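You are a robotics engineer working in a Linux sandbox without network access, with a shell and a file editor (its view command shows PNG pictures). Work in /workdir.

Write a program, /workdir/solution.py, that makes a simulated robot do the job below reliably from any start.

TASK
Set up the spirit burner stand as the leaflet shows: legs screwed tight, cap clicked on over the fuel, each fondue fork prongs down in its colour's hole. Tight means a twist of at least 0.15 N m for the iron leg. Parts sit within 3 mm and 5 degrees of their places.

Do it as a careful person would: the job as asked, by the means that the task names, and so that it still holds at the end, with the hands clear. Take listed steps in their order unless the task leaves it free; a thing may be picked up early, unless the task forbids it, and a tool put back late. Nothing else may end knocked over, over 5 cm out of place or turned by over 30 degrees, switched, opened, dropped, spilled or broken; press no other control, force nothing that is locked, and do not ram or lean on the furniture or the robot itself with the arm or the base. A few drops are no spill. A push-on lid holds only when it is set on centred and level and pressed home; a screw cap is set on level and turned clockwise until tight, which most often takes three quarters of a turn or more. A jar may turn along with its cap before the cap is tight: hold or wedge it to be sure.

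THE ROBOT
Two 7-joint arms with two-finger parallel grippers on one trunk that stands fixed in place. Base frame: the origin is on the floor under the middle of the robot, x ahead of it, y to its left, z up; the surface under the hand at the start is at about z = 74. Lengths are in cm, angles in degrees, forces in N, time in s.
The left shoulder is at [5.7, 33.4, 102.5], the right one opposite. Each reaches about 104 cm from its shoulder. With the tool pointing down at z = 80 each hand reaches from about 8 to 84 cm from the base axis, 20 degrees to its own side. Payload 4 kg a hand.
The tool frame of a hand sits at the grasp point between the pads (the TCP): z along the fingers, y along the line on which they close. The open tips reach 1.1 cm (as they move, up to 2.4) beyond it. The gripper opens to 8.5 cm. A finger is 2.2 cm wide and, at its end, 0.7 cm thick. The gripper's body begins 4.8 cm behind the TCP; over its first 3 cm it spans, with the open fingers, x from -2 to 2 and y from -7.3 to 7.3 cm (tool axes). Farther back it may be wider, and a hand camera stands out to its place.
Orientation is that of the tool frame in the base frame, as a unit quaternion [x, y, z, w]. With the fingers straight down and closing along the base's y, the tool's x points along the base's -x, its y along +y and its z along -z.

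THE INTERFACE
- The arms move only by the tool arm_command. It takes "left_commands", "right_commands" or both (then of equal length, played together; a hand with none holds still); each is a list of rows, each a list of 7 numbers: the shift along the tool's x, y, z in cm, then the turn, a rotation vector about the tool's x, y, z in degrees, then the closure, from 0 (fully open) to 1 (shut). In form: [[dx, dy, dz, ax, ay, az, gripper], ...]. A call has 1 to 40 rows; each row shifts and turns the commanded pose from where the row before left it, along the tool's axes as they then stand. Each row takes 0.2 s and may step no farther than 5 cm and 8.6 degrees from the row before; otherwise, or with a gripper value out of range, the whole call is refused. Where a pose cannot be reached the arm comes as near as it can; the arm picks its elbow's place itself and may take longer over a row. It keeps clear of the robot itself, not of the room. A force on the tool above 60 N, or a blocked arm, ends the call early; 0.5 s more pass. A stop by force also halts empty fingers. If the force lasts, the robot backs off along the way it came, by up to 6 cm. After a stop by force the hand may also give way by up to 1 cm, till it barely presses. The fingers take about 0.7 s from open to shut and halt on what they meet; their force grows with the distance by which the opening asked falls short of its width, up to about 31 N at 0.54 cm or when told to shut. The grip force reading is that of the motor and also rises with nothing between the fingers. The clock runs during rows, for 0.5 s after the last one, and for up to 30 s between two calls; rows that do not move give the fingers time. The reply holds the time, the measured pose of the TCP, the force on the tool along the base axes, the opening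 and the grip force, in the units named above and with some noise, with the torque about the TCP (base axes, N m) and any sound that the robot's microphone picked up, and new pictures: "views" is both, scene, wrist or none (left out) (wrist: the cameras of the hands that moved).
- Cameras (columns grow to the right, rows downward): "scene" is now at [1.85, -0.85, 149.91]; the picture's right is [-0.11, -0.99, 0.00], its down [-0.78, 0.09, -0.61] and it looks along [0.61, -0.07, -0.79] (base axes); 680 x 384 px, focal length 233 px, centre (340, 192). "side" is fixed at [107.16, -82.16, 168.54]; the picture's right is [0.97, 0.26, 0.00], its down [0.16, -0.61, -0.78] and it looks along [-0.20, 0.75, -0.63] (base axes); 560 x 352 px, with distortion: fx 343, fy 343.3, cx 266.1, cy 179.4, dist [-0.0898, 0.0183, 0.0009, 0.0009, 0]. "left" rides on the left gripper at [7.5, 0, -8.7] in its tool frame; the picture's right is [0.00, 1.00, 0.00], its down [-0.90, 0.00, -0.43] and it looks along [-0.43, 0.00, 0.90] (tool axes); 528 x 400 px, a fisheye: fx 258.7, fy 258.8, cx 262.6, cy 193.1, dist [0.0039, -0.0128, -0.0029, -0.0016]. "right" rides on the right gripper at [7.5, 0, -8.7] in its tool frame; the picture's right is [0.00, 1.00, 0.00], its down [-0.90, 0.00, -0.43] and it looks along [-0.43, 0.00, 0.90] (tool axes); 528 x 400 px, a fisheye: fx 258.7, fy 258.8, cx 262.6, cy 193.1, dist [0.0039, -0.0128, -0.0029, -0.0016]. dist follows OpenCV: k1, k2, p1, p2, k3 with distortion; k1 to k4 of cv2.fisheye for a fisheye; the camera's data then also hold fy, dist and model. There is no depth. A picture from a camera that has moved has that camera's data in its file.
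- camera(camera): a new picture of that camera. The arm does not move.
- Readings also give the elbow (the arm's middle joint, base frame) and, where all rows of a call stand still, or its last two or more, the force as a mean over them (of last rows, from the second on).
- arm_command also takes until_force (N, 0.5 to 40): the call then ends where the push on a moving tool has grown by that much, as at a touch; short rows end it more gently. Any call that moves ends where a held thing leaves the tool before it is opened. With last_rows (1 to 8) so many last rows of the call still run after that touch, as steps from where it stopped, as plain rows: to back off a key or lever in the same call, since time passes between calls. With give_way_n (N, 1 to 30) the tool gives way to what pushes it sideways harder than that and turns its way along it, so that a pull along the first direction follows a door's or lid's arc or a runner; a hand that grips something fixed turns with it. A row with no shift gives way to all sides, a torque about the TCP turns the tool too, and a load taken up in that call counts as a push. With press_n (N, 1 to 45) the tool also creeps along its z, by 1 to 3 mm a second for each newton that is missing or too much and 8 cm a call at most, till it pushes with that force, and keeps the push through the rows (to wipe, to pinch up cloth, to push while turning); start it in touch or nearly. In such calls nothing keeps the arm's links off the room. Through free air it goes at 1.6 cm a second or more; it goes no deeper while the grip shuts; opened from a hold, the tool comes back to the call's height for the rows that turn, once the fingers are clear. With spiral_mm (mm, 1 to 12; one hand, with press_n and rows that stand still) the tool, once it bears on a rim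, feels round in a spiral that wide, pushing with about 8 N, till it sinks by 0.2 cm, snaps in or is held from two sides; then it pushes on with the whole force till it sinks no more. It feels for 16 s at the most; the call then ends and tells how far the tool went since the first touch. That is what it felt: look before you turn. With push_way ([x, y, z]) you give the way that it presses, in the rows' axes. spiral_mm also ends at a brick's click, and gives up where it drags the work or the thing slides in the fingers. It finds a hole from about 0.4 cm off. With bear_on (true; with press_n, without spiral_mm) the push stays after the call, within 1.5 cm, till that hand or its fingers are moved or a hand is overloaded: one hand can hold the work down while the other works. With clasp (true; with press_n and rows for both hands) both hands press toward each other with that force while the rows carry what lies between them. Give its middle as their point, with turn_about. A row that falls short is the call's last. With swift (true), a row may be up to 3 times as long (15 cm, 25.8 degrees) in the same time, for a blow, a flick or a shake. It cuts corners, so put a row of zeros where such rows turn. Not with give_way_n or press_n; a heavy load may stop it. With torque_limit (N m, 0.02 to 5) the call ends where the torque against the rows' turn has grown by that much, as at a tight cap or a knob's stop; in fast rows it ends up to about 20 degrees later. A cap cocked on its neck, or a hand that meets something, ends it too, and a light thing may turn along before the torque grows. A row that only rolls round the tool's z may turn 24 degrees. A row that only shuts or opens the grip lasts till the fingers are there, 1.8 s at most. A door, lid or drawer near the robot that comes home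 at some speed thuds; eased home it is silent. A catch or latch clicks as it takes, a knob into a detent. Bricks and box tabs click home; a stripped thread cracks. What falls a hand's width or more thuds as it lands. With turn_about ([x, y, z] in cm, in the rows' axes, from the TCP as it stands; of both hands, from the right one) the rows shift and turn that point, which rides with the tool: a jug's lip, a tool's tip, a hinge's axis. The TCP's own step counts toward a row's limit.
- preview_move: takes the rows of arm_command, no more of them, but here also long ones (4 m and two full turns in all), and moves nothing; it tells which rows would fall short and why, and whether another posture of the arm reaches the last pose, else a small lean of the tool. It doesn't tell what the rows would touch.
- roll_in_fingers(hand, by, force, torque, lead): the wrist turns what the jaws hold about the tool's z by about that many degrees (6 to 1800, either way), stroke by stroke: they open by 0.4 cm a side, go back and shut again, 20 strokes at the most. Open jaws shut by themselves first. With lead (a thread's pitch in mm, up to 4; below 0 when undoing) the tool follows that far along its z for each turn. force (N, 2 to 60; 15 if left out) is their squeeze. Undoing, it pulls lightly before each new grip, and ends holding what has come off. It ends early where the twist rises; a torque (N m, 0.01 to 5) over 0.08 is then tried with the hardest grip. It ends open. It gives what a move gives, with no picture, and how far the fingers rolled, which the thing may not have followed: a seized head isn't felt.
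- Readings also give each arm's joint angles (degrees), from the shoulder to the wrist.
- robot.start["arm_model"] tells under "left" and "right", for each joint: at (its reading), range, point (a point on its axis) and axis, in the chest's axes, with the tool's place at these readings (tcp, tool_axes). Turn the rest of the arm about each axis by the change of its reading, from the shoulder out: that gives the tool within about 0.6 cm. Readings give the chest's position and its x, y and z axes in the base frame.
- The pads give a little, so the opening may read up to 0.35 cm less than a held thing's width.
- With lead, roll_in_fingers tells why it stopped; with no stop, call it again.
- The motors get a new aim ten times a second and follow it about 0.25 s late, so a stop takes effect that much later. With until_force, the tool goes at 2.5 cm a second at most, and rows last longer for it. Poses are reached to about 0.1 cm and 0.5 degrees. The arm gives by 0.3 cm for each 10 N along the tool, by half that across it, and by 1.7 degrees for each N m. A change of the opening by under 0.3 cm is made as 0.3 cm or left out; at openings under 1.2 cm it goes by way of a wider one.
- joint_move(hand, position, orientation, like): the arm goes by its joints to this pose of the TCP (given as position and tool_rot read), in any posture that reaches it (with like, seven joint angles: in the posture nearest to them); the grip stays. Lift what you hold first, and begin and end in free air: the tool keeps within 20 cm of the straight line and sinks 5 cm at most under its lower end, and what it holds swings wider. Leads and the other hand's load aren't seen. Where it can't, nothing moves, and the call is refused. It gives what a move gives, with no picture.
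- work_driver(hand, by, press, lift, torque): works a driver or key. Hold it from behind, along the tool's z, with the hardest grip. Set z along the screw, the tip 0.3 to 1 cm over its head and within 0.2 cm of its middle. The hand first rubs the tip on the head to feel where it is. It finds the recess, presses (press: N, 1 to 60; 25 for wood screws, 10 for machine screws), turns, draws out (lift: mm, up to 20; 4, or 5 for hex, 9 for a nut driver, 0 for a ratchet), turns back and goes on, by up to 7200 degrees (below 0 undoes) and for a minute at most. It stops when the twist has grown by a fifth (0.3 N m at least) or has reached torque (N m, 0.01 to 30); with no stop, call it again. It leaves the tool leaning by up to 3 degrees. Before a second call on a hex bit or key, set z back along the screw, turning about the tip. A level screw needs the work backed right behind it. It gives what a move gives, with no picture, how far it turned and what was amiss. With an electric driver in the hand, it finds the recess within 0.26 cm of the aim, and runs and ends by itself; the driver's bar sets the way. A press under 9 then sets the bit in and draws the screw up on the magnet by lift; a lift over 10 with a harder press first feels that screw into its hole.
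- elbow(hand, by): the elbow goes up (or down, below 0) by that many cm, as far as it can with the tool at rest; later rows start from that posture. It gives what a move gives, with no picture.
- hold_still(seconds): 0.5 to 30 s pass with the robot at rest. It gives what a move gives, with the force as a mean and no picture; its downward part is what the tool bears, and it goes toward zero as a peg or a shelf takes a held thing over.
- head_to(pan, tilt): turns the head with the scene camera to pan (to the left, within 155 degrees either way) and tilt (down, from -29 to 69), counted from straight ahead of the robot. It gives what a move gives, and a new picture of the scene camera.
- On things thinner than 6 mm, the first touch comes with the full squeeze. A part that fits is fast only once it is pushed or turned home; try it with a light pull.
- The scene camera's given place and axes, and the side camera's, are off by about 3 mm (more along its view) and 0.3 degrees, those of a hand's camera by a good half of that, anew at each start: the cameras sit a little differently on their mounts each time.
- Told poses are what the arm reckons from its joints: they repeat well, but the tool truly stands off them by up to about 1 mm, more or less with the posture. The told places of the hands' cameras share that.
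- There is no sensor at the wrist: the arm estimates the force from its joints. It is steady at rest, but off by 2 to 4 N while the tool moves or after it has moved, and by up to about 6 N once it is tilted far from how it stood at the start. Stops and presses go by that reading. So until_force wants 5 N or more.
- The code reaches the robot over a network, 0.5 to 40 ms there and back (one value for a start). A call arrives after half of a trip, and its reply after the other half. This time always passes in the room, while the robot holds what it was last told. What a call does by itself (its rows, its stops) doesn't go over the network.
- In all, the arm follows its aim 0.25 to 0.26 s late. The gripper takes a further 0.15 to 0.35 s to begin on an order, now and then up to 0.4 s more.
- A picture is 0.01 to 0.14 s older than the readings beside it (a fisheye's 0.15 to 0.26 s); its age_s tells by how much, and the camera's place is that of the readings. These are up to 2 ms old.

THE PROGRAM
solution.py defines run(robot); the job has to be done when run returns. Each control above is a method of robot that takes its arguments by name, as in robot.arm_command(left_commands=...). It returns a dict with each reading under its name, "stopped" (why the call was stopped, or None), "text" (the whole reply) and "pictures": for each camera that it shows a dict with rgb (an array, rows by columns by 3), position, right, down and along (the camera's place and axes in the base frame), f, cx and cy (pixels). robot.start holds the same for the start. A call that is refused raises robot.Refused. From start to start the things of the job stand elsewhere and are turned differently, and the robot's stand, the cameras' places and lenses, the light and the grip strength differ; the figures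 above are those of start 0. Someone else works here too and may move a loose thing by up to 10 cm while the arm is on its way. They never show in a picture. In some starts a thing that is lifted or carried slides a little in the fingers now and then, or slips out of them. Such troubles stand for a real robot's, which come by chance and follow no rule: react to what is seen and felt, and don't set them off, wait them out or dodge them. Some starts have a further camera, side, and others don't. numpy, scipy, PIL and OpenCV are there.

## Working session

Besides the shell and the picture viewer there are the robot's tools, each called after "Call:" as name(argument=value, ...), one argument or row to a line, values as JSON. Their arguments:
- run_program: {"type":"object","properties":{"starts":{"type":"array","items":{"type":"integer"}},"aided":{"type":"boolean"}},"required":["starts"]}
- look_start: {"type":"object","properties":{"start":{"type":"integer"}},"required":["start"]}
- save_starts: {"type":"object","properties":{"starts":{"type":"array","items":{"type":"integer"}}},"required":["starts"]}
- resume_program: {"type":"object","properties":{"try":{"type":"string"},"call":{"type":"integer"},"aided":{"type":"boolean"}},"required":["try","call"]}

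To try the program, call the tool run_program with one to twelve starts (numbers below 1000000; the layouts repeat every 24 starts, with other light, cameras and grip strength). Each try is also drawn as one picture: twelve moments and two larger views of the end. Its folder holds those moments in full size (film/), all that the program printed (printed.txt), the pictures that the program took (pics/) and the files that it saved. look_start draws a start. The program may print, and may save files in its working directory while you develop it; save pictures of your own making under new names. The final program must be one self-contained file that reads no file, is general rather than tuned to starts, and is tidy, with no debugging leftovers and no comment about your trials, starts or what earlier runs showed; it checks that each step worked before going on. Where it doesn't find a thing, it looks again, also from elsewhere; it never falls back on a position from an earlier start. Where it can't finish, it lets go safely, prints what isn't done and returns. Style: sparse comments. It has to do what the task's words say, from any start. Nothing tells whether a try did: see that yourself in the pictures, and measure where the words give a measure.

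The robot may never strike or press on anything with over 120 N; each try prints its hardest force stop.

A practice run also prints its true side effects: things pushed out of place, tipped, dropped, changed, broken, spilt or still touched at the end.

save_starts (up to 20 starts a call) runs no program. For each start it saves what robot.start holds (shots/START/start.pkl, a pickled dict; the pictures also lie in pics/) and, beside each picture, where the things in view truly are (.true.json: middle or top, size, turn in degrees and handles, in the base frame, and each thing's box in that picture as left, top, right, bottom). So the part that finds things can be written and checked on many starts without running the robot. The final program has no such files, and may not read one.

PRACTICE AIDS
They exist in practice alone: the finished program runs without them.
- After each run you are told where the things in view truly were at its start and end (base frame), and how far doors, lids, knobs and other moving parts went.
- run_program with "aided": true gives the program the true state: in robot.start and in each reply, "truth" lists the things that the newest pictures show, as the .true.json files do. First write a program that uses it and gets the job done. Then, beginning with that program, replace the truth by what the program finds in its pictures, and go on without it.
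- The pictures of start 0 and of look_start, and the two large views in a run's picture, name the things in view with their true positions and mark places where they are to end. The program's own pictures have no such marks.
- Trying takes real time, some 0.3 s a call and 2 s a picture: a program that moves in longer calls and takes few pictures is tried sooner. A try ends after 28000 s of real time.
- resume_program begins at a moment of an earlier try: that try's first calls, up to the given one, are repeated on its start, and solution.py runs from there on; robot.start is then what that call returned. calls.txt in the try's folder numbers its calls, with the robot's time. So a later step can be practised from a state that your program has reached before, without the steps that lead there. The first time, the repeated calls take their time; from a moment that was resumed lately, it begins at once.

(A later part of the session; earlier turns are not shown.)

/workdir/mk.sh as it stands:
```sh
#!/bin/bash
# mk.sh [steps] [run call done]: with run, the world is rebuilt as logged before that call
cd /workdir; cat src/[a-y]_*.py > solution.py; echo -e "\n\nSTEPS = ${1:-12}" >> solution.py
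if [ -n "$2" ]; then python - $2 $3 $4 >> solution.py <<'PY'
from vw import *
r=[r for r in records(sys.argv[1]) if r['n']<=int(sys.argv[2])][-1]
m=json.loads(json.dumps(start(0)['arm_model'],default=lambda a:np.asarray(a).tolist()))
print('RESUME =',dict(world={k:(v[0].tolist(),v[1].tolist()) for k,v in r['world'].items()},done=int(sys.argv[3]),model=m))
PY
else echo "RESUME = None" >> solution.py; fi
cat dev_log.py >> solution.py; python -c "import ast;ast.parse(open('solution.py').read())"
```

```bash
cd /workdir; cat src/l_job.py src/z_run.py dev_log.py
```

```text
class Step:
    """A part and its place on the anchor.

    It is lowered from rise, can first meet something at entry and is in when under leeway, all above that place.
    """

    def __init__(self, part, anchor, place, rise, entry, leeway, finish=None):
        self.part, self.anchor, self.place, self.finish = part, anchor, place, finish
        self.rise, self.entry, self.leeway = rise, entry, leeway
        self.finished = False

    @property
    def pose(self):
        return self.anchor.pose @ self.place

    def goal(self):
        return Goal(self.part.places(self.pose), self.rise, isinstance(self.part, Leg))

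    def is_met(self, extra_height=0.0):
        """Whether the part, as last seen, is in its place."""
        part, off = self.part, self.pose.inverse() @ self.part.pose
        return (norm(off.p[:2]) < part.tolerance and abs(off.p[2]) < part.tolerance + extra_height
                and between(off.z, UP) < 10 and abs(wrap(off.yaw, part.symmetry)) < 4.5)


class Job:
    def __init__(self, robot):
        self.link, self.world = Link(robot), World()
        self.arms = left, right = [Arm(hand, self.link, self.world) for hand in HANDS]
        left.other, right.other = right, left
        self.sight, self.chooser = Sight(self.world, self.arms), Chooser(self.world, self.arms)
        self.finder = Finder(self.link, self.world, self.arms, self.sight, self.chooser)
        self.handler = Handler(self.world, self.sight, self.chooser)
        world, board = self.world, self.world.board
        self.steps = [Step(world.cup, board, flat(2 * UP), 9, 0.7, 0.4),
                      Step(world.tin, world.cup, flat(0.4 * UP), 9, 2.0, 1.1),
                      Step(world.cap, world.cup, flat(1.4 * UP), 9, 1.8, 0.6, self.click),
                      *(Step(leg, board, flat(stud), 5.5, 0.8, 0.66, self.screw) for leg, stud in zip(world.legs, Board.studs)),
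                      Step(world.ring, board, flat(10.5 * UP), 4.5, 0.9, 0.45),
                      Step(world.pot, world.ring, flat(0.82 * UP), 4.5, 0.8, 0.4),
                      *(Step(fork, board, flat(Board.holes[fork.colour] - 5 * UP), 8, 5, 2.0, self.prop) for fork in world.forks)]

    def run(self):
        tasks = [("look over the table", self.begin),
                 *((f"fit the {step.part.name}", lambda step=step: self.fit(step)) for step in self.steps),
                 ("check the stand", self.review)]
        for number, (name, task) in enumerate(tasks):
            if not self.insist(task):
                print("Not done:", "; ".join(name for name, _ in tasks[number:]))
                break
        self.insist(self.stand_clear)

    def insist(self, task, attempts=8):
        for _ in range(attempts):
            try:
                task()
                return True
            except Exception as trouble:
                print(f"{self.link.readings['clock']:.0f} s: {trouble}")
                self.recover()
        return False

    def recover(self):
        for arm in self.arms:
            try:
                if arm.load and not arm.load.fast:
                    self.handler.put_aside(arm)
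                elif not arm.is_parked:
                    arm.release(min(arm.opening + 1.5, 8.5))
                    arm.line(arm.pose.back(5), 1.5, until_force=12)
            except Exception as trouble:
                print(trouble)

    def stand_clear(self):
        for arm in self.arms:
            arm.park()

    def begin(self):
        for arm in self.arms:
            if not arm.is_parked:
                arm.line(Pose(at_height(arm.pose.p, 107), arm.pose.R))
                arm.look()
        view = self.finder.head_view()
        for arm in self.arms:
            arm.look()
        self.sight.find_table(view)

    def fetch_board(self):
        """Slides the board nearer if a hand could not turn a leg on every stud."""
        world, chooser = self.world, self.chooser
        for _ in range(8):
            self.finder.find(world.board)
            if chooser.stretch(world.board.pose) < 72.2 or all(leg.home for leg in world.legs):
                return
            shift, in_the_way = chooser.board_shift()
            if not in_the_way:
                self.handler.drag(chooser.drag(shift))
                continue
            part = in_the_way[0]
            plan = chooser.staging(part, part.laid, False, keep_out=chooser.board_sweep(shift))
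            if not plan:
                raise Failed(f"the {part.name} cannot be moved out of the board's way")
            self.handler.move(part, plan)
        raise Failed("the board does not come within reach")

    def way_to(self, step):
        """A transfer that takes the part to its place, after moving it to where that can be done."""
        part, chooser = step.part, self.chooser
        for _ in range(7):
            self.finder.find(part)
            goal, is_leg = step.goal(), isinstance(part, Leg)
            lies = is_leg and part.pose.z[2] < 0.7
            plan = None if lies else chooser.transfer(part, goal, True)
            if plan:
                return plan
            plan = chooser.staging(part, part.stood if is_leg else part.laid, lies, goal)
            plan = plan or lies and chooser.staging(part, part.laid, False)
            if plan:
                self.handler.move(part, plan)
            elif not self.make_room(part, step.pose.p):
                break
        part.sure = False
        raise Failed(f"no way is found to bring the {part.name} to its place")

    def make_room(self, part, place):
        """Moves away the loose part that is nearest to this one or to its place; tells whether it could."""
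        def gap(points):
            return np.minimum(norm((points - part.centre)[..., :2]), norm((points - place)[..., :2])).min(-1) - 13

        loose = [other for other in self.world.known([part]) if isinstance(other, Part) and other.home is None]
        for other in sorted(loose, key=lambda other: gap(other.pose @ other.skin)):
            plan = gap(other.pose @ other.skin) < 0 and self.chooser.staging(other, other.laid, False, keep_out=gap)
            if plan:
                self.handler.move(other, plan)
                return True
        return False

    def fit(self, step):
        part, world, handler = step.part, self.world, self.handler
        self.finder.refresh()
        self.fetch_board()
        if part is world.pot:
            step.place = flat(step.place.p, world.board.pose.yaw + 230 - world.ring.pose.yaw)
        part.hints += [step.pose] * step.finished
        self.finder.find(part)
        if step.finished and step.is_met():
            return self.fasten(step)
        step.finished, on_stud = False, isinstance(part, Leg) and step.is_met(step.leeway)
        plan = self.way_to(step)
        arm, step.place = plan.arm, step.anchor.pose.inverse() @ plan.goal
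        if on_stud:
            handler.take(part, plan)
        else:
            handler.pick(part, plan)
            self.check_hold(arm.load)
            arm.travel(plan.above_goal, plan.way)
            self.link.sounds.clear()
            self.insert(arm, step)
        if step.finish:
            step.finish(arm)
        step.finished = True
        handler.let_go(arm)
        self.verify(step, arm.look())

    def check_hold(self, load):
        if isinstance(load.part, Leg) and load.slide > 1.1:
            raise Failed(f"the {load.part.name} has slid too far to be screwed in")

    def insert(self, arm, step):
        part, handler = step.part, self.handler
        for beyond in (0, 0, 0.2, -0.2):
            self.aim(arm, step)
            height = handler.lower(arm, step.pose + beyond * unit(np.cross(arm.pose.R[:, 1], UP)), step.entry)
            if -0.5 < height < step.leeway:
                return
            if 0 < height < step.entry + 0.5 and not isinstance(part, Fork):
                held = handler.feel(arm)
                if part.pose.p[2] - step.pose.p[2] < step.leeway + 0.25 * held:
                    return
            arm.line(arm.pose + (step.pose.p[2] + step.rise - part.pose.p[2]) * UP)
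        raise Failed(f"the {part.name} does not go into its place")

    def aim(self, arm, step):
        """Measures the held part and its place, from above it and again from close over it."""
        world, part, anchor, views = self.world, step.part, step.anchor, []
        for height in (None, step.entry + 1.0):
            if height is not None:
                self.handler.bring_to(arm, step.pose + height * UP)
            view = arm.look()
            self.handler.check_load(arm, view)
            self.check_hold(arm.load)
            for solid in part.solids:
                view.hide(part.pose @ solid.skin())
            views.append(view)
            if not self.follow_board(views, [part]):
                world.board.sure = False
                if not self.sight.locate(world.board, view):
                    raise Failed("the board is not where it was")
                views = [view]
            if anchor is not world.board:
                fit = self.sight.fit(anchor, views, world.board.pose @ anchor.home, [0.06, 0.06, 0, 0, 0, 0], (2.5, 2), skip=[part])
                anchor.pose = fit.pose if fit.score > 0.5 else anchor.pose

    def follow_board(self, views, skip=()):
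        """Corrects the board's pose, which should not have changed much; false if it is plainly not there."""
        board = self.world.board
        fit = self.sight.fit(board, views, board.pose, [0.3, 0.3, 0, 0, 0, 1], (10, *NARROW), skip=skip)
        if fit.score > 0.5:
            self.world.put(board, fit.pose)
        return fit.score > 0.5 or fit.count < 40

    def fasten(self, step):
        """From now on the part goes along with the board."""
        part = step.part
        part.pose = part.pose if isinstance(part, (Pot, Fork)) else step.pose
        part.home = self.world.board.pose.inverse() @ part.pose

    def verify(self, step, view=None):
        """Checks by sight that the part has stayed in its place; returns the view that shows it."""
        part, used = step.part, []
        for _ in range(4):
            part.pose, part.home = step.pose, None
            if view is None:
                arm, joints = self.chooser.viewpoint(part, used)
                if arm is None:
                    break
                view = self.finder.view_from(arm, joints)
            if self.follow_board([view]):
                part.pose = step.pose
                if self.sight.locate(part, view, 0) and step.is_met():
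                    self.fasten(step)
                    return view
            used.append(view.pose.p)
            view = None
        part.sure = self.world.board.sure = False
        raise Failed(f"the {part.name} is not seen in its place")

    def review(self):
        """Looks again at the parts that stand loose, and refits any that has left its place."""
        view = None
        for step in self.steps:
            if step.part.home is None:
                view = self.fit(step)
            elif isinstance(step.part, (Pot, Fork)):
                view = self.verify(step, view)

    def click(self, arm):
        for force in (32, 42):
            if "snap" not in " ".join(self.link.sounds):
                arm.rows(np.zeros((8, 6)), press_n=force)
        if "snap" not in " ".join(self.link.sounds):
            raise Failed("the cap does not click")
        arm.line(arm.pose + 0.05 * UP)

    def screw(self, arm):
        """Turns the leg till it is tight; between bouts the fingers go back to the middle of its collar."""
        arm.load.fast, height = True, self.world.board.pose.p[2] + Board.studs[0, 2] + Leg.collar + 1.5
        for bout in range(5):
            text = arm.call("roll_in_fingers", hand=arm.hand, by=1800, force=25, torque=0.22, lead=0.8)["text"]
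            slip = re.search(r"at about ([\d.]+) N m", text)
            if "rose to the torque" in text or bout > 1 and slip and float(slip[1]) > 0.165:
                return
            if abs(arm.pose.p[2] - height) > 0.4:
                arm.grip(Leg.width + 0.8)
                arm.line(Pose(at_height(arm.pose.p, height), arm.pose.R), 0.5, until_force=9)
        raise Failed("the leg does not get tight")

    def prop(self, arm):
        """Brings the fork's points to the side of the hole on which it leans, so that it stays upright."""
        fork = arm.load.part.pose
        for aside, up in ((0, 0.4), (0.75, 0.4), (0.75, 0.05)):
            self.handler.bring_to(arm, fork @ Pose([aside, 0, up]))


def run(robot):
    Job(robot).run()


import pickle, sys, time, traceback
np.set_printoptions(precision=2, suppress=True, linewidth=200)
LOG = open("log.txt", "w", buffering=1)
STATE = {}
def log(*a):
    print(f"[{STATE['link'].readings['clock']:.0f}s c{STATE.get('n', 0)}]", *a, file=LOG)
def wrap_method(cls, name, after=None, before=None):
    old = getattr(cls, name)
    def new(self, *a, **k):
        if before: before(self, *a, **k)
        r = old(self, *a, **k)
        if after: after(self, r, *a, **k)
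        return r
    setattr(cls, name, new)
def _call(self, r, control, **k):
    STATE["n"] = STATE.get("n", 0) + 1
    if control == "camera": STATE["pic"] = STATE["n"]
    if r.get("heard"): log("  heard", r["heard"], control)
    if r["stopped"] and "until_force" not in k: log("  stopped", control, r["stopped"])
    if "spiral_mm" in k: log("  spiral", [l for l in r["text"].split("\n") if "touch" in l or "sank" in l or "stopped" in l])
    if control == "camera" and "truth" in r: STATE["truth"] = r["truth"]
    if r["stopped"] and "left the tool" in r["stopped"]: STATE["watch"] = [a.load.part.name for a in STATE["job"].arms if a.load]
    if STATE.get("watch") and k.get("camera") == "scene" and "truth" in r:
        log("  LANDED", [(t["name"], t["centre"], t["tilt"]) for t in r["truth"] if STATE["watch"][0].split()[0 if "fork" in STATE["watch"][0] or "leg" in STATE["watch"][0] else -1] in t["name"]]); STATE["watch"] = None
    if control == "roll_in_fingers":
        log("  roll", r[k["hand"] + "_position"], [l for l in r["text"].split("\n") if not l.startswith(("left", "right", "chest", "head p", "clock", "truth"))][:6])
wrap_method(Link, "call", _call)
_swing = Arm.swing
def swing(self, q):
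    try: return _swing(self, q)
    except Failed as e:
        log("  SWING", e, self.joints, q, self.pose.p, self.planner.pose(q).p); raise
Arm.swing = swing
def _fit(self, f, thing, views, pose, slack, reaches, frame=None, skip=()):
    if frame is not None and slack[3] != 3 or skip:
        log("    fit", thing.name, "hand" if frame is not None else "aim", f"{f.score:.2f}/{f.count}", f.shift, "sd", f.spread)
        keep(thing, views[-1], f, "fit")
wrap_method(Sight, "fit", _fit)
KEEP = open("views.pkl", "wb")
def keep(thing, v, f, kind):
    pickle.dump(dict(n=STATE["pic"], name=thing.name, kind=kind, cam=(v.pose.p, v.pose.R), tool=(v.tool.p, v.tool.R), pose=(f.pose.p, f.pose.R),
                     edges=f.edges[:, :3].astype(np.float32), found=getattr(f, "found", None), score=f.score, truth=STATE.get("truth"), free=cv2.imencode(".png", v.free)[1],
                     png=cv2.imencode(".png", v.rgb.astype(np.uint8))[1] if STATE.get("kept") != STATE["pic"] else None,
                     lens=(v.focal, v.centre, v.lens), world={t.name: (t.pose.p, t.pose.R) for t in STATE["job"].world.known()}), KEEP)
    STATE["kept"] = STATE["pic"]; KEEP.flush()
for _n in ("leaning", "nearby"): wrap_method(Sight, _n, lambda s, r, *a: setattr(s, "last", r))
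def _loc0(self, thing, view, reach=13): STATE["was"] = thing.pose
def _loc(self, ok, thing, view, reach=13):
    f = self.last
    log("  locate", thing.name, ok, f"{f.score:.2f}/{f.count}", "at", f.pose @ thing.pivot, "by", f.pose @ thing.pivot - STATE["was"] @ thing.pivot, f"{norm(STATE['was'].twist_to(f.pose)):.1f}deg")
    keep(thing, view, f, "locate")
wrap_method(Sight, "locate", _loc, _loc0)
wrap_method(Sight, "survey", lambda s, r, v, *a, **k: log("survey unsure:", [(t.name, (t.pose @ t.pivot)[:2].round().tolist()) for t in s.world.things if not t.sure and t.pose is not None and t.outline], "missing:", [t.name for t in s.world.things if t.pose is None]))
wrap_method(Handler, "grasp", lambda s, r, part, plan: log("  grasped", plan.arm.opening), lambda s, part, plan: log("grasp", part.name, plan.arm.hand, f"cost {plan.cost:.1f} tilt {between((part.pose @ plan.grip).z, -UP):.0f}", "to", plan.goal.p))
wrap_method(Handler, "lower", lambda s, r, arm, pose, entry: log(f"  LOWERED {arm.load.part.name} {r:.2f}", "off", (arm.load.part.pose.p - pose.p)[:2], "F", arm.read("force")))
wrap_method(Job, "fasten", lambda s, r, step: log("DONE", step.part.name, step.part.home.p, f"{step.part.home.yaw:.1f} lean {between(step.part.home.z, UP):.1f}"))
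def _print(*a):
    log("!!", *a); _p(*a)
    e = sys.exc_info()[1]
    if e is not None and not isinstance(e, Failed): log(traceback.format_exc()); _p("BUG", traceback.format_exc()[-500:])
_p, print_ = print, _print
def run(robot):
    if RESUME: robot.start.setdefault("arm_model", RESUME["model"])
    job = STATE["job"] = Job(robot); STATE["link"] = job.link
    job.steps = job.steps[:STEPS]
    globals()["print"] = lambda *a, **k: _p(*a, **k) if k else _print(*a)
    t = time.process_time()
    if RESUME:
        for th in job.world.things:
            if th.name in RESUME["world"]: th.pose, th.sure = Pose(*map(np.array, RESUME["world"][th.name])), True
        done = RESUME["done"]
        for st in job.steps[:done]: st.part.home = job.world.board.pose.inverse() @ st.part.pose
        job.steps = job.steps[done:]
        STATE["n"] = 0; job.link.readings["arm_model"] = RESUME["model"]
    try: job.run()
    except Exception: print(traceback.format_exc()[-1200:])
    _p(f"end {job.link.readings['clock']:.0f} s, cpu {time.process_time() - t:.0f} s, calls {STATE['n']}")
```

```bash
cd /workdir; ./mk.sh 12; tail -c 300 solution.py; grep -n "^RESUME\|^STEPS" solution.py; df -h /workdir | tail -1; du -sh runs
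```

```text
ose
        job.steps = job.steps[done:]
        STATE["n"] = 0; job.link.readings["arm_model"] = RESUME["model"]
    try: job.run()
    except Exception: print(traceback.format_exc()[-1200:])
    _p(f"end {job.link.readings['clock']:.0f} s, cpu {time.process_time() - t:.0f} s, calls {STATE['n']}")
2318:STEPS = 12
2319:RESUME = None
/dev/vda        252G  8.7G   73G  11% /
6.2G	runs
```

Call:
run_program(
  starts=[104,119,117,112,101,106,110,114,96,97],
)

```text
start 104: the program ran to its end; ended at 1507 s after 846 calls; force stops 0; side effects: none; picture: runs/030_start104/film.png
truly, at the start (base frame, cm): fondue board middle [49.3, 4.6, 77.5], turned -2.0 degrees; burner cup middle [72.5, 7.6, 75.2], turned -149.0 degrees; fuel tin middle [75.3, -11.8, 75.4], turned 151.0 degrees; pot ring middle [48.9, 36.0, 74.7], turned 78.0 degrees; small caquelon middle [79.9, 48.9, 77.4], turned 63.0 degrees; red dipping fork middle [55.7, -15.1, 76.1], turned -83.0 degrees; yellow dipping fork middle [56.2, -19.3, 76.1], turned -83.0 degrees; green dipping fork middle [56.7, -23.4, 76.1], turned -83.0 degrees; blue dipping fork middle [57.2, -27.6, 76.1], turned -83.0 degrees; iron leg middle [73.6, 25.6, 75.3], turned 108.0 degrees; iron leg middle [39.7, 20.4, 75.3], turned 154.0 degrees; iron leg middle [74.1, 15.9, 75.3], turned -7.0 degrees; burner cap middle [78.1, -31.2, 75.1], turned -49.0 degrees; fork rest middle [54.5, -21.6, 75.0], turned -83.0 degrees
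truly, at the end (base frame, cm): fondue board middle [49.3, 4.6, 77.5], turned -2.0 degrees; burner cup middle [45.6, 4.8, 77.2], turned 179.0 degrees; fuel tin middle [45.5, 4.9, 77.8], turned -111.0 degrees; pot ring middle [45.5, 4.8, 85.3], turned 117.0 degrees; small caquelon middle [43.1, 2.3, 88.9], turned -132.0 degrees; red dipping fork middle [60.4, -1.5, 87.0], turned 116.0 degrees; yellow dipping fork middle [59.9, 1.6, 87.0], turned -3.0 degrees; green dipping fork middle [59.8, 5.6, 87.0], turned -17.0 degrees; blue dipping fork middle [59.9, 9.5, 87.0], turned -17.0 degrees; iron leg middle [45.8, 11.2, 80.7], turned 83.0 degrees; iron leg middle [39.8, 1.8, 80.7], turned 30.0 degrees; iron leg middle [50.9, 1.4, 80.7], turned 55.0 degrees; burner cap middle [45.6, 4.8, 78.5], turned 71.0 degrees
474 s: the leg 2 slipped out of the fingers
836 s: the leg 3 slipped out of the fingers
end 1507 s, cpu 51 s, calls 846

start 119: the program ran to its end; ended at 1469 s after 783 calls; force stops 0; side effects: none; picture: runs/030_start119/film.png
truly, at the start (base frame, cm): fondue board middle [61.6, 0.2, 77.5], turned -93.0 degrees; burner cup middle [90.8, -27.5, 75.2], turned -111.0 degrees; fuel tin middle [78.9, 3.8, 75.4], turned -11.0 degrees; pot ring middle [54.9, 41.3, 74.7], turned 47.0 degrees; small caquelon middle [80.9, 43.4, 77.4], turned -50.0 degrees; red dipping fork middle [64.8, -20.8, 76.1], turned -84.0 degrees; yellow dipping fork middle [65.2, -24.9, 76.1], turned -84.0 degrees; green dipping fork middle [65.6, -29.1, 76.1], turned -84.0 degrees; blue dipping fork middle [66.0, -33.3, 76.1], turned -84.0 degrees; iron leg middle [75.6, 19.5, 75.3], turned 86.0 degrees; iron leg middle [61.0, 25.3, 75.3], turned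 159.0 degrees; iron leg middle [47.1, -1.2, 75.3], turned 98.0 degrees; burner cap middle [58.5, -43.6, 75.1], turned -58.0 degrees; fork rest middle [63.4, -27.2, 75.0], turned -84.0 degrees
truly, at the end (base frame, cm): fondue board middle [61.5, 0.2, 77.5], turned -93.0 degrees; burner cup middle [61.7, 4.0, 77.2], turned -11.0 degrees; fuel tin middle [61.6, 3.9, 77.8], turned 32.0 degrees; pot ring middle [61.7, 4.0, 85.3], turned -93.0 degrees; small caquelon middle [59.2, 6.4, 88.9], turned 137.0 degrees; red dipping fork middle [55.7, -10.0, 87.0], turned 102.0 degrees; yellow dipping fork middle [58.7, -9.9, 87.0], turned -153.0 degrees; green dipping fork middle [62.8, -11.2, 87.0], turned -18.0 degrees; blue dipping fork middle [66.7, -10.2, 87.0], turned -168.0 degrees; iron leg middle [58.8, 9.7, 80.7], turned 92.0 degrees; iron leg middle [58.2, -1.4, 80.7], turned 92.0 degrees; iron leg middle [68.1, 3.6, 80.7], turned 77.0 degrees; burner cap middle [61.7, 4.0, 78.5], turned -16.0 degrees
end 1469 s, cpu 46 s, calls 782

start 117: the program ran to its end; ended at 1416 s after 762 calls; force stops 0; side effects: none; picture: runs/030_start117/film.png
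truly, at the start (base frame, cm): fondue board middle [54.8, -5.6, 77.5], turned 172.0 degrees; burner cup middle [81.1, -11.9, 75.2], turned 136.0 degrees; fuel tin middle [83.7, -32.4, 75.4], turned -163.0 degrees; pot ring middle [54.0, 41.5, 74.7], turned -31.0 degrees; small caquelon middle [83.2, 36.3, 77.4], turned -102.0 degrees; red dipping fork middle [68.2, -22.9, 76.1], turned -90.0 degrees; yellow dipping fork middle [68.2, -27.1, 76.1], turned -90.0 degrees; green dipping fork middle [68.2, -31.3, 76.1], turned -90.0 degrees; blue dipping fork middle [68.2, -35.5, 76.1], turned -90.0 degrees; iron leg middle [62.0, 17.1, 75.3], turned 161.0 degrees; iron leg middle [44.9, 16.7, 75.3], turned 170.0 degrees; iron leg middle [75.2, 14.4, 75.3], turned -107.0 degrees; burner cap middle [60.3, -46.4, 75.1], turned -41.0 degrees; fork rest middle [66.2, -29.2, 75.0], turned -90.0 degrees
truly, at the end (base frame, cm): fondue board middle [54.8, -5.6, 77.5], turned 172.0 degrees; burner cup middle [58.5, -6.1, 77.2], turned -127.0 degrees; fuel tin middle [58.4, -6.0, 77.8], turned -162.0 degrees; pot ring middle [58.6, -6.1, 85.3], turned 52.0 degrees; small caquelon middle [61.2, -3.8, 88.9], turned 42.0 degrees; red dipping fork middle [45.4, 2.1, 87.0], turned 127.0 degrees; yellow dipping fork middle [45.0, -1.8, 87.0], turned 128.0 degrees; green dipping fork middle [44.6, -5.9, 87.0], turned 112.0 degrees; blue dipping fork middle [43.1, -9.4, 87.0], turned -158.0 degrees; iron leg middle [53.4, -2.2, 80.7], turned 160.0 degrees; iron leg middle [64.4, -3.8, 80.7], turned 135.0 degrees; iron leg middle [57.6, -12.5, 80.7], turned 134.0 degrees; burner cap middle [58.5, -6.1, 78.5], turned -5.0 degrees
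168 s: the fuel tin is not where it was
end 1416 s, cpu 42 s, calls 762

start 112: the program ran to its end; ended at 1425 s after 751 calls; force stops 0; side effects: none; picture: runs/030_start112/film.png
truly, at the start (base frame, cm): fondue board middle [53.1, 0.7, 77.5], turned 97.0 degrees; burner cup middle [70.5, -10.2, 75.2], turned -39.0 degrees; fuel tin middle [83.6, -29.1, 75.4], turned -75.0 degrees; pot ring middle [45.7, 43.9, 74.7], turned 41.0 degrees; small caquelon middle [80.5, 40.0, 77.4], turned 173.0 degrees; red dipping fork middle [58.8, -19.0, 76.1], turned -86.0 degrees; yellow dipping fork middle [59.1, -23.2, 76.1], turned -86.0 degrees; green dipping fork middle [59.4, -27.4, 76.1], turned -86.0 degrees; blue dipping fork middle [59.6, -31.5, 76.1], turned -86.0 degrees; iron leg middle [57.0, 21.2, 75.3], turned 59.0 degrees; iron leg middle [71.3, 5.6, 75.3], turned 168.0 degrees; iron leg middle [39.0, 22.0, 75.3], turned 129.0 degrees; burner cap middle [77.9, -42.5, 75.1], turned 26.0 degrees; fork rest middle [57.2, -25.4, 75.0], turned -86.0 degrees
truly, at the end (base frame, cm): fondue board middle [52.4, 0.6, 77.5], turned 94.0 degrees; burner cup middle [52.8, -3.1, 77.2], turned -18.0 degrees; fuel tin middle [52.8, -3.1, 77.8], turned 37.0 degrees; pot ring middle [52.6, -3.1, 85.3], turned -146.0 degrees; small caquelon middle [55.4, -5.1, 88.9], turned -38.0 degrees; red dipping fork middle [58.2, 12.0, 87.0], turned 109.0 degrees; yellow dipping fork middle [54.3, 11.8, 87.0], turned 125.0 degrees; green dipping fork middle [50.0, 11.8, 87.0], turned 139.0 degrees; blue dipping fork middle [46.2, 11.4, 87.0], turned 139.0 degrees; iron leg middle [56.3, -8.4, 80.7], turned 100.0 degrees; iron leg middle [46.3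, -3.6, 80.7], turned 45.0 degrees; burner cap middle [52.8, -3.1, 78.5], turned 123.0 degrees
end 1425 s, cpu 43 s, calls 751

start 101: the program ran to its end; ended at 2202 s after 1306 calls; force stops 0; side effects: none; picture: runs/030_start101/film.png
truly, at the start (base frame, cm): fondue board middle [70.9, -5.9, 77.5], turned -89.0 degrees; burner cup middle [66.7, 36.8, 75.2], turned -133.0 degrees; fuel tin middle [79.5, 28.2, 75.4], turned -79.0 degrees; pot ring middle [78.6, -38.4, 74.7], turned -8.0 degrees; small caquelon middle [43.7, -42.3, 77.4], turned -139.0 degrees; red dipping fork middle [60.7, 13.1, 76.1], turned 92.0 degrees; yellow dipping fork middle [60.5, 17.2, 76.1], turned 92.0 degrees; green dipping fork middle [60.4, 21.4, 76.1], turned 92.0 degrees; blue dipping fork middle [60.3, 25.6, 76.1], turned 92.0 degrees; iron leg middle [85.9, 10.8, 75.3], turned 60.0 degrees; iron leg middle [52.5, 1.5, 75.3], turned 107.0 degrees; iron leg middle [54.0, -13.4, 75.3], turned -127.0 degrees; burner cap middle [52.7, 35.0, 75.1], turned -125.0 degrees; leaflet middle [36.1, -4.5, 87.3], turned 90.0 degrees; fork rest middle [62.5, 19.4, 75.0], turned 92.0 degrees
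truly, at the end (base frame, cm): fondue board middle [63.0, -7.4, 77.5], turned -73.0 degrees; burner cup middle [61.9, -3.9, 77.2], turned -163.0 degrees; fuel tin middle [61.9, -3.8, 77.8], turned -123.0 degrees; pot ring middle [61.9, -3.7, 85.3], turned 46.0 degrees; small caquelon middle [58.6, -2.4, 88.9], turned 157.0 degrees; red dipping fork middle [61.1, -18.9, 87.0], turned 111.0 degrees; yellow dipping fork middle [63.9, -17.7, 87.0], turned -163.0 degrees; green dipping fork middle [67.9, -17.7, 87.0], turned 2.0 degrees; blue dipping fork middle [71.8, -16.4, 87.0], turned 1.0 degrees; iron leg middle [60.4, -10.0, 80.7], turned 93.0 degrees; iron leg middle [57.3, 0.6, 80.7], turned -66.0 degrees; iron leg middle [68.0, -1.9, 80.7], turned -58.0 degrees; burner cap middle [61.9, -3.9, 78.5], turned -156.0 degrees
723 s: the leg 2 is not where it was
814 s: the leg 2 has slid too far to be screwed in
863 s: the leg 2 has slid too far to be screwed in
the leg 2 met something on the way down
1676 s: the yellow fork is held the wrong way round
1731 s: the yellow fork is held the wrong way round
1918 s: the green fork slipped out of the fingers
end 2202 s, cpu 108 s, calls 1306

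start 106: the program ran to its end; ended at 1463 s after 775 calls; force stops 0; side effects: none; picture: runs/030_start106/film.png
truly, at the start (base frame, cm): fondue board middle [50.3, 3.4, 77.5], turned -115.0 degrees; burner cup middle [71.7, -27.7, 75.2], turned 24.0 degrees; fuel tin middle [79.3, -23.2, 75.4], turned -153.0 degrees; pot ring middle [57.6, 47.6, 74.7], turned -6.0 degrees; small caquelon middle [80.9, 42.4, 77.4], turned 85.0 degrees; red dipping fork middle [54.0, -17.5, 76.1], turned -85.0 degrees; yellow dipping fork middle [54.4, -21.7, 76.1], turned -85.0 degrees; green dipping fork middle [54.8, -25.9, 76.1], turned -85.0 degrees; blue dipping fork middle [55.2, -30.0, 76.1], turned -85.0 degrees; iron leg middle [72.7, 5.6, 75.3], turned 52.0 degrees; iron leg middle [52.0, 34.0, 75.3], turned 179.0 degrees; iron leg middle [71.9, 21.2, 75.3], turned -99.0 degrees; burner cap middle [62.2, -42.3, 75.1], turned -132.0 degrees; fork rest middle [52.6, -23.9, 75.0], turned -85.0 degrees
truly, at the end (base frame, cm): fondue board middle [50.1, 3.2, 77.5], turned -115.0 degrees; burner cup middle [51.6, 6.6, 77.2], turned 71.0 degrees; fuel tin middle [51.6, 6.6, 77.8], turned -66.0 degrees; pot ring middle [51.8, 6.6, 85.3], turned 5.0 degrees; small caquelon middle [50.1, 9.9, 88.9], turned 115.0 degrees; red dipping fork middle [40.7, -3.4, 87.0], turned 123.0 degrees; yellow dipping fork middle [44.2, -5.3, 87.0], turned 125.0 degrees; green dipping fork middle [46.8, -7.8, 87.0], turned -55.0 degrees; blue dipping fork middle [50.6, -9.6, 87.0], turned -41.0 degrees; iron leg middle [46.5, 3.0, 80.7], turned 81.0 degrees; iron leg middle [51.2, 13.0, 80.7], turned 171.0 degrees; iron leg middle [57.5, 3.9, 80.7], turned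 169.0 degrees; burner cap middle [51.6, 6.6, 78.5], turned -78.0 degrees
224 s: the burner cap has moved
end 1463 s, cpu 39 s, calls 775

start 110: the program ran to its end; ended at 1485 s after 810 calls; force stops 0; side effects: none; picture: runs/030_start110/film.png
truly, at the start (base frame, cm): fondue board middle [52.4, 1.9, 77.5], turned -82.0 degrees; burner cup middle [74.9, -7.6, 75.2], turned -117.0 degrees; fuel tin middle [71.6, -20.1, 75.4], turned -73.0 degrees; pot ring middle [47.4, 36.9, 74.7], turned -154.0 degrees; small caquelon middle [83.0, 41.2, 77.4], turned -87.0 degrees; red dipping fork middle [55.6, -18.4, 76.1], turned -99.0 degrees; yellow dipping fork middle [55.0, -22.6, 76.1], turned -99.0 degrees; green dipping fork middle [54.3, -26.7, 76.1], turned -99.0 degrees; blue dipping fork middle [53.7, -30.9, 76.1], turned -99.0 degrees; iron leg middle [39.2, 21.9, 75.3], turned -29.0 degrees; iron leg middle [67.9, 13.9, 75.3], turned -102.0 degrees; iron leg middle [70.5, 3.4, 75.3], turned 25.0 degrees; burner cap middle [79.6, -33.4, 75.1], turned -138.0 degrees; fork rest middle [52.7, -24.3, 75.0], turned -99.0 degrees
truly, at the end (base frame, cm): fondue board middle [52.1, 1.9, 77.5], turned -81.0 degrees; burner cup middle [51.6, 5.7, 77.2], turned -49.0 degrees; fuel tin middle [51.6, 5.7, 77.8], turned -48.0 degrees; pot ring middle [51.6, 5.5, 85.3], turned -82.0 degrees; small caquelon middle [48.6, 7.3, 88.9], turned 149.0 degrees; red dipping fork middle [47.5, -8.9, 87.0], turned -155.0 degrees; yellow dipping fork middle [51.5, -9.5, 87.0], turned -37.0 degrees; green dipping fork middle [55.6, -9.1, 87.0], turned -23.0 degrees; blue dipping fork middle [59.5, -8.5, 87.0], turned -22.0 degrees; iron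 leg middle [57.9, 6.6, 80.7], turned 56.0 degrees; iron leg middle [49.3, -0.4, 80.7], turned -109.0 degrees; iron leg middle [47.6, 10.6, 80.7], turned 88.0 degrees; burner cap middle [51.6, 5.7, 78.5], turned -39.0 degrees
end 1485 s, cpu 44 s, calls 810

start 114: the program ran to its end; ended at 1396 s after 780 calls; force stops 0; side effects: none; picture: runs/030_start114/film.png
truly, at the start (base frame, cm): fondue board middle [53.8, -2.4, 77.5], turned 128.0 degrees; burner cup middle [74.8, -45.2, 75.2], turned -95.0 degrees; fuel tin middle [87.6, -35.7, 75.4], turned -123.0 degrees; pot ring middle [57.3, 39.5, 74.7], turned 27.0 degrees; small caquelon middle [83.0, 40.4, 77.4], turned -19.0 degrees; red dipping fork middle [65.8, -23.1, 76.1], turned -89.0 degrees; yellow dipping fork middle [65.9, -27.3, 76.1], turned -89.0 degrees; green dipping fork middle [66.0, -31.5, 76.1], turned -89.0 degrees; blue dipping fork middle [66.0, -35.7, 76.1], turned -89.0 degrees; iron leg middle [76.3, 17.4, 75.3], turned 109.0 degrees; iron leg middle [61.0, 18.9, 75.3], turned -168.0 degrees; iron leg middle [76.8, -4.0, 75.3], turned 35.0 degrees; burner cap middle [63.3, -43.5, 75.1], turned 65.0 degrees; fork rest middle [63.9, -29.4, 75.0], turned -89.0 degrees
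truly, at the end (base frame, cm): fondue board middle [53.8, -2.5, 77.5], turned 128.0 degrees; burner cup middle [56.2, -5.4, 77.2], turned -41.0 degrees; fuel tin middle [56.2, -5.4, 77.8], turned -42.0 degrees; pot ring middle [56.1, -5.4, 85.3], turned -112.0 degrees; small caquelon middle [59.7, -5.7, 88.9], turned -2.0 degrees; red dipping fork middle [52.4, 10.1, 87.0], turned 128.0 degrees; yellow dipping fork middle [49.4, 7.8, 87.0], turned 127.0 degrees; green dipping fork middle [46.0, 5.1, 87.0], turned 129.0 degrees; blue dipping fork middle [42.4, 2.9, 87.0], turned -172.0 degrees; iron leg middle [51.1, -9.4, 80.7], turned 68.0 degrees; iron leg middle [62.1, -7.8, 80.7], turned -112.0 degrees; iron leg middle [55.3, 0.9, 80.7], turned 76.0 degrees; burner cap middle [56.2, -5.4, 78.5], turned 103.0 degrees
end 1396 s, cpu 41 s, calls 780

start 96: the program ran to its end; ended at 1593 s after 869 calls; force stops 0; side effects: none; picture: runs/030_start96/film.png
truly, at the start (base frame, cm): fondue board middle [65.8, 8.7, 77.5], turned -96.0 degrees; burner cup middle [77.0, -15.5, 75.2], turned -16.0 degrees; fuel tin middle [90.0, -22.5, 75.4], turned 110.0 degrees; pot ring middle [46.1, 37.5, 74.7], turned -126.0 degrees; small caquelon middle [80.3, 46.0, 77.4], turned -80.0 degrees; red dipping fork middle [58.4, -13.8, 76.1], turned -99.0 degrees; yellow dipping fork middle [57.7, -17.9, 76.1], turned -99.0 degrees; green dipping fork middle [57.0, -22.1, 76.1], turned -99.0 degrees; blue dipping fork middle [56.4, -26.2, 76.1], turned -99.0 degrees; iron leg middle [39.8, 18.7, 75.3], turned 48.0 degrees; iron leg middle [51.1, 5.3, 75.3], turned -99.0 degrees; iron leg middle [83.4, 14.3, 75.3], turned 69.0 degrees; burner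 cap middle [71.7, -33.8, 75.1], turned 92.0 degrees; fork rest middle [55.4, -19.7, 75.0], turned -99.0 degrees
truly, at the end (base frame, cm): fondue board middle [64.4, 10.5, 77.5], turned -95.0 degrees; burner cup middle [64.8, 14.3, 77.2], turned -9.0 degrees; fuel tin middle [64.8, 14.3, 77.8], turned -64.0 degrees; pot ring middle [64.8, 14.3, 85.3], turned -95.0 degrees; small caquelon middle [62.3, 16.8, 88.9], turned 135.0 degrees; red dipping fork middle [58.1, 0.6, 87.0], turned 114.0 degrees; yellow dipping fork middle [61.2, 0.7, 87.0], turned -155.0 degrees; green dipping fork middle [65.2, -0.9, 87.0], turned -21.0 degrees; blue dipping fork middle [69.3, -1.6, 87.0], turned -6.0 degrees; iron leg middle [61.1, 9.1, 80.7], turned 75.0 degrees; iron leg middle [62.1, 20.1, 80.7], turned 61.0 degrees; iron leg middle [71.1, 13.7, 80.7], turned 130.0 degrees; burner cap middle [64.8, 14.3, 78.5], turned 69.0 degrees
end 1593 s, cpu 50 s, calls 869

start 97: the program ran to its end; ended at 2331 s after 982 calls; force stops 0; side effects: rechaud leaflet is still touched; picture: runs/030_start97/film.png
truly, at the start (base frame, cm): fondue board middle [58.1, -3.5, 77.5], turned -175.0 degrees; burner cup middle [50.7, 19.5, 75.2], turned 121.0 degrees; fuel tin middle [51.6, 28.1, 75.4], turned -75.0 degrees; pot ring middle [71.3, -48.3, 74.7], turned 60.0 degrees; small caquelon middle [40.2, -45.2, 77.4], turned -90.0 degrees; red dipping fork middle [68.8, 16.6, 76.1], turned 88.0 degrees; yellow dipping fork middle [68.9, 20.8, 76.1], turned 88.0 degrees; green dipping fork middle [69.1, 25.0, 76.1], turned 88.0 degrees; blue dipping fork middle [69.3, 29.2, 76.1], turned 88.0 degrees; iron leg middle [80.1, -8.4, 75.3], turned -12.0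 degrees; iron leg middle [73.1, -30.0, 75.3], turned -171.0 degrees; iron leg middle [54.1, -51.4, 75.3], turned -11.0 degrees; burner cap middle [39.9, 30.7, 75.1], turned 67.0 degrees; leaflet middle [31.1, -9.5, 87.3], turned 90.0 degrees; fork rest middle [71.0, 22.8, 75.0], turned 88.0 degrees
truly, at the end (base frame, cm): fondue board middle [57.8, -3.4, 77.5], turned -175.0 degrees; burner cup middle [61.6, -3.1, 77.2], turned 110.0 degrees; fuel tin middle [61.6, -3.1, 77.8], turned -97.0 degrees; pot ring middle [71.3, -48.3, 74.7], turned 60.0 degrees; small caquelon middle [40.2, -45.2, 77.4], turned -90.0 degrees; red dipping fork middle [68.8, 16.6, 76.1], turned 88.0 degrees; yellow dipping fork middle [68.9, 20.8, 76.1], turned 88.0 degrees; green dipping fork middle [69.1, 25.0, 76.1], turned 88.0 degrees; blue dipping fork middle [69.3, 29.2, 76.1], turned 88.0 degrees; iron leg middle [80.1, -8.4, 75.3], turned -12.0 degrees; iron leg middle [66.8, 0.6, 80.7], turned -94.0 degrees; iron leg middle [62.1, -9.4, 80.7], turned -80.0 degrees; burner cap middle [61.6, -3.1, 78.5], turned 38.0 degrees
618 s: the leg 2 is not where it was
650 s: the leg 2 has moved
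676 s: the leg 2 is not where it was
710 s: the leg 2 has moved
735 s: the leg 2 has moved
1000 s: no way is found to bring the leg 3 to its place
1009 s: no way is found to bring the leg 3 to its place
1032 s: no way is found to bring the leg 3 to its place
1336 s: no way is found to bring the leg 3 to its place
1891 s: the leg 3 is nowhere to be seen
1921 s: no way is found to bring the leg 3 to its place
2218 s: the leg 3 is not where it was
2309 s: no way is found to bring the leg 3 to its place
Not done: fit the leg 3; fit the pot ring; fit the caquelon; fit the red fork; fit the yellow fork; fit the green fork; fit the blue fork; check the stand
end 2331 s, cpu 436 s, calls 982
```

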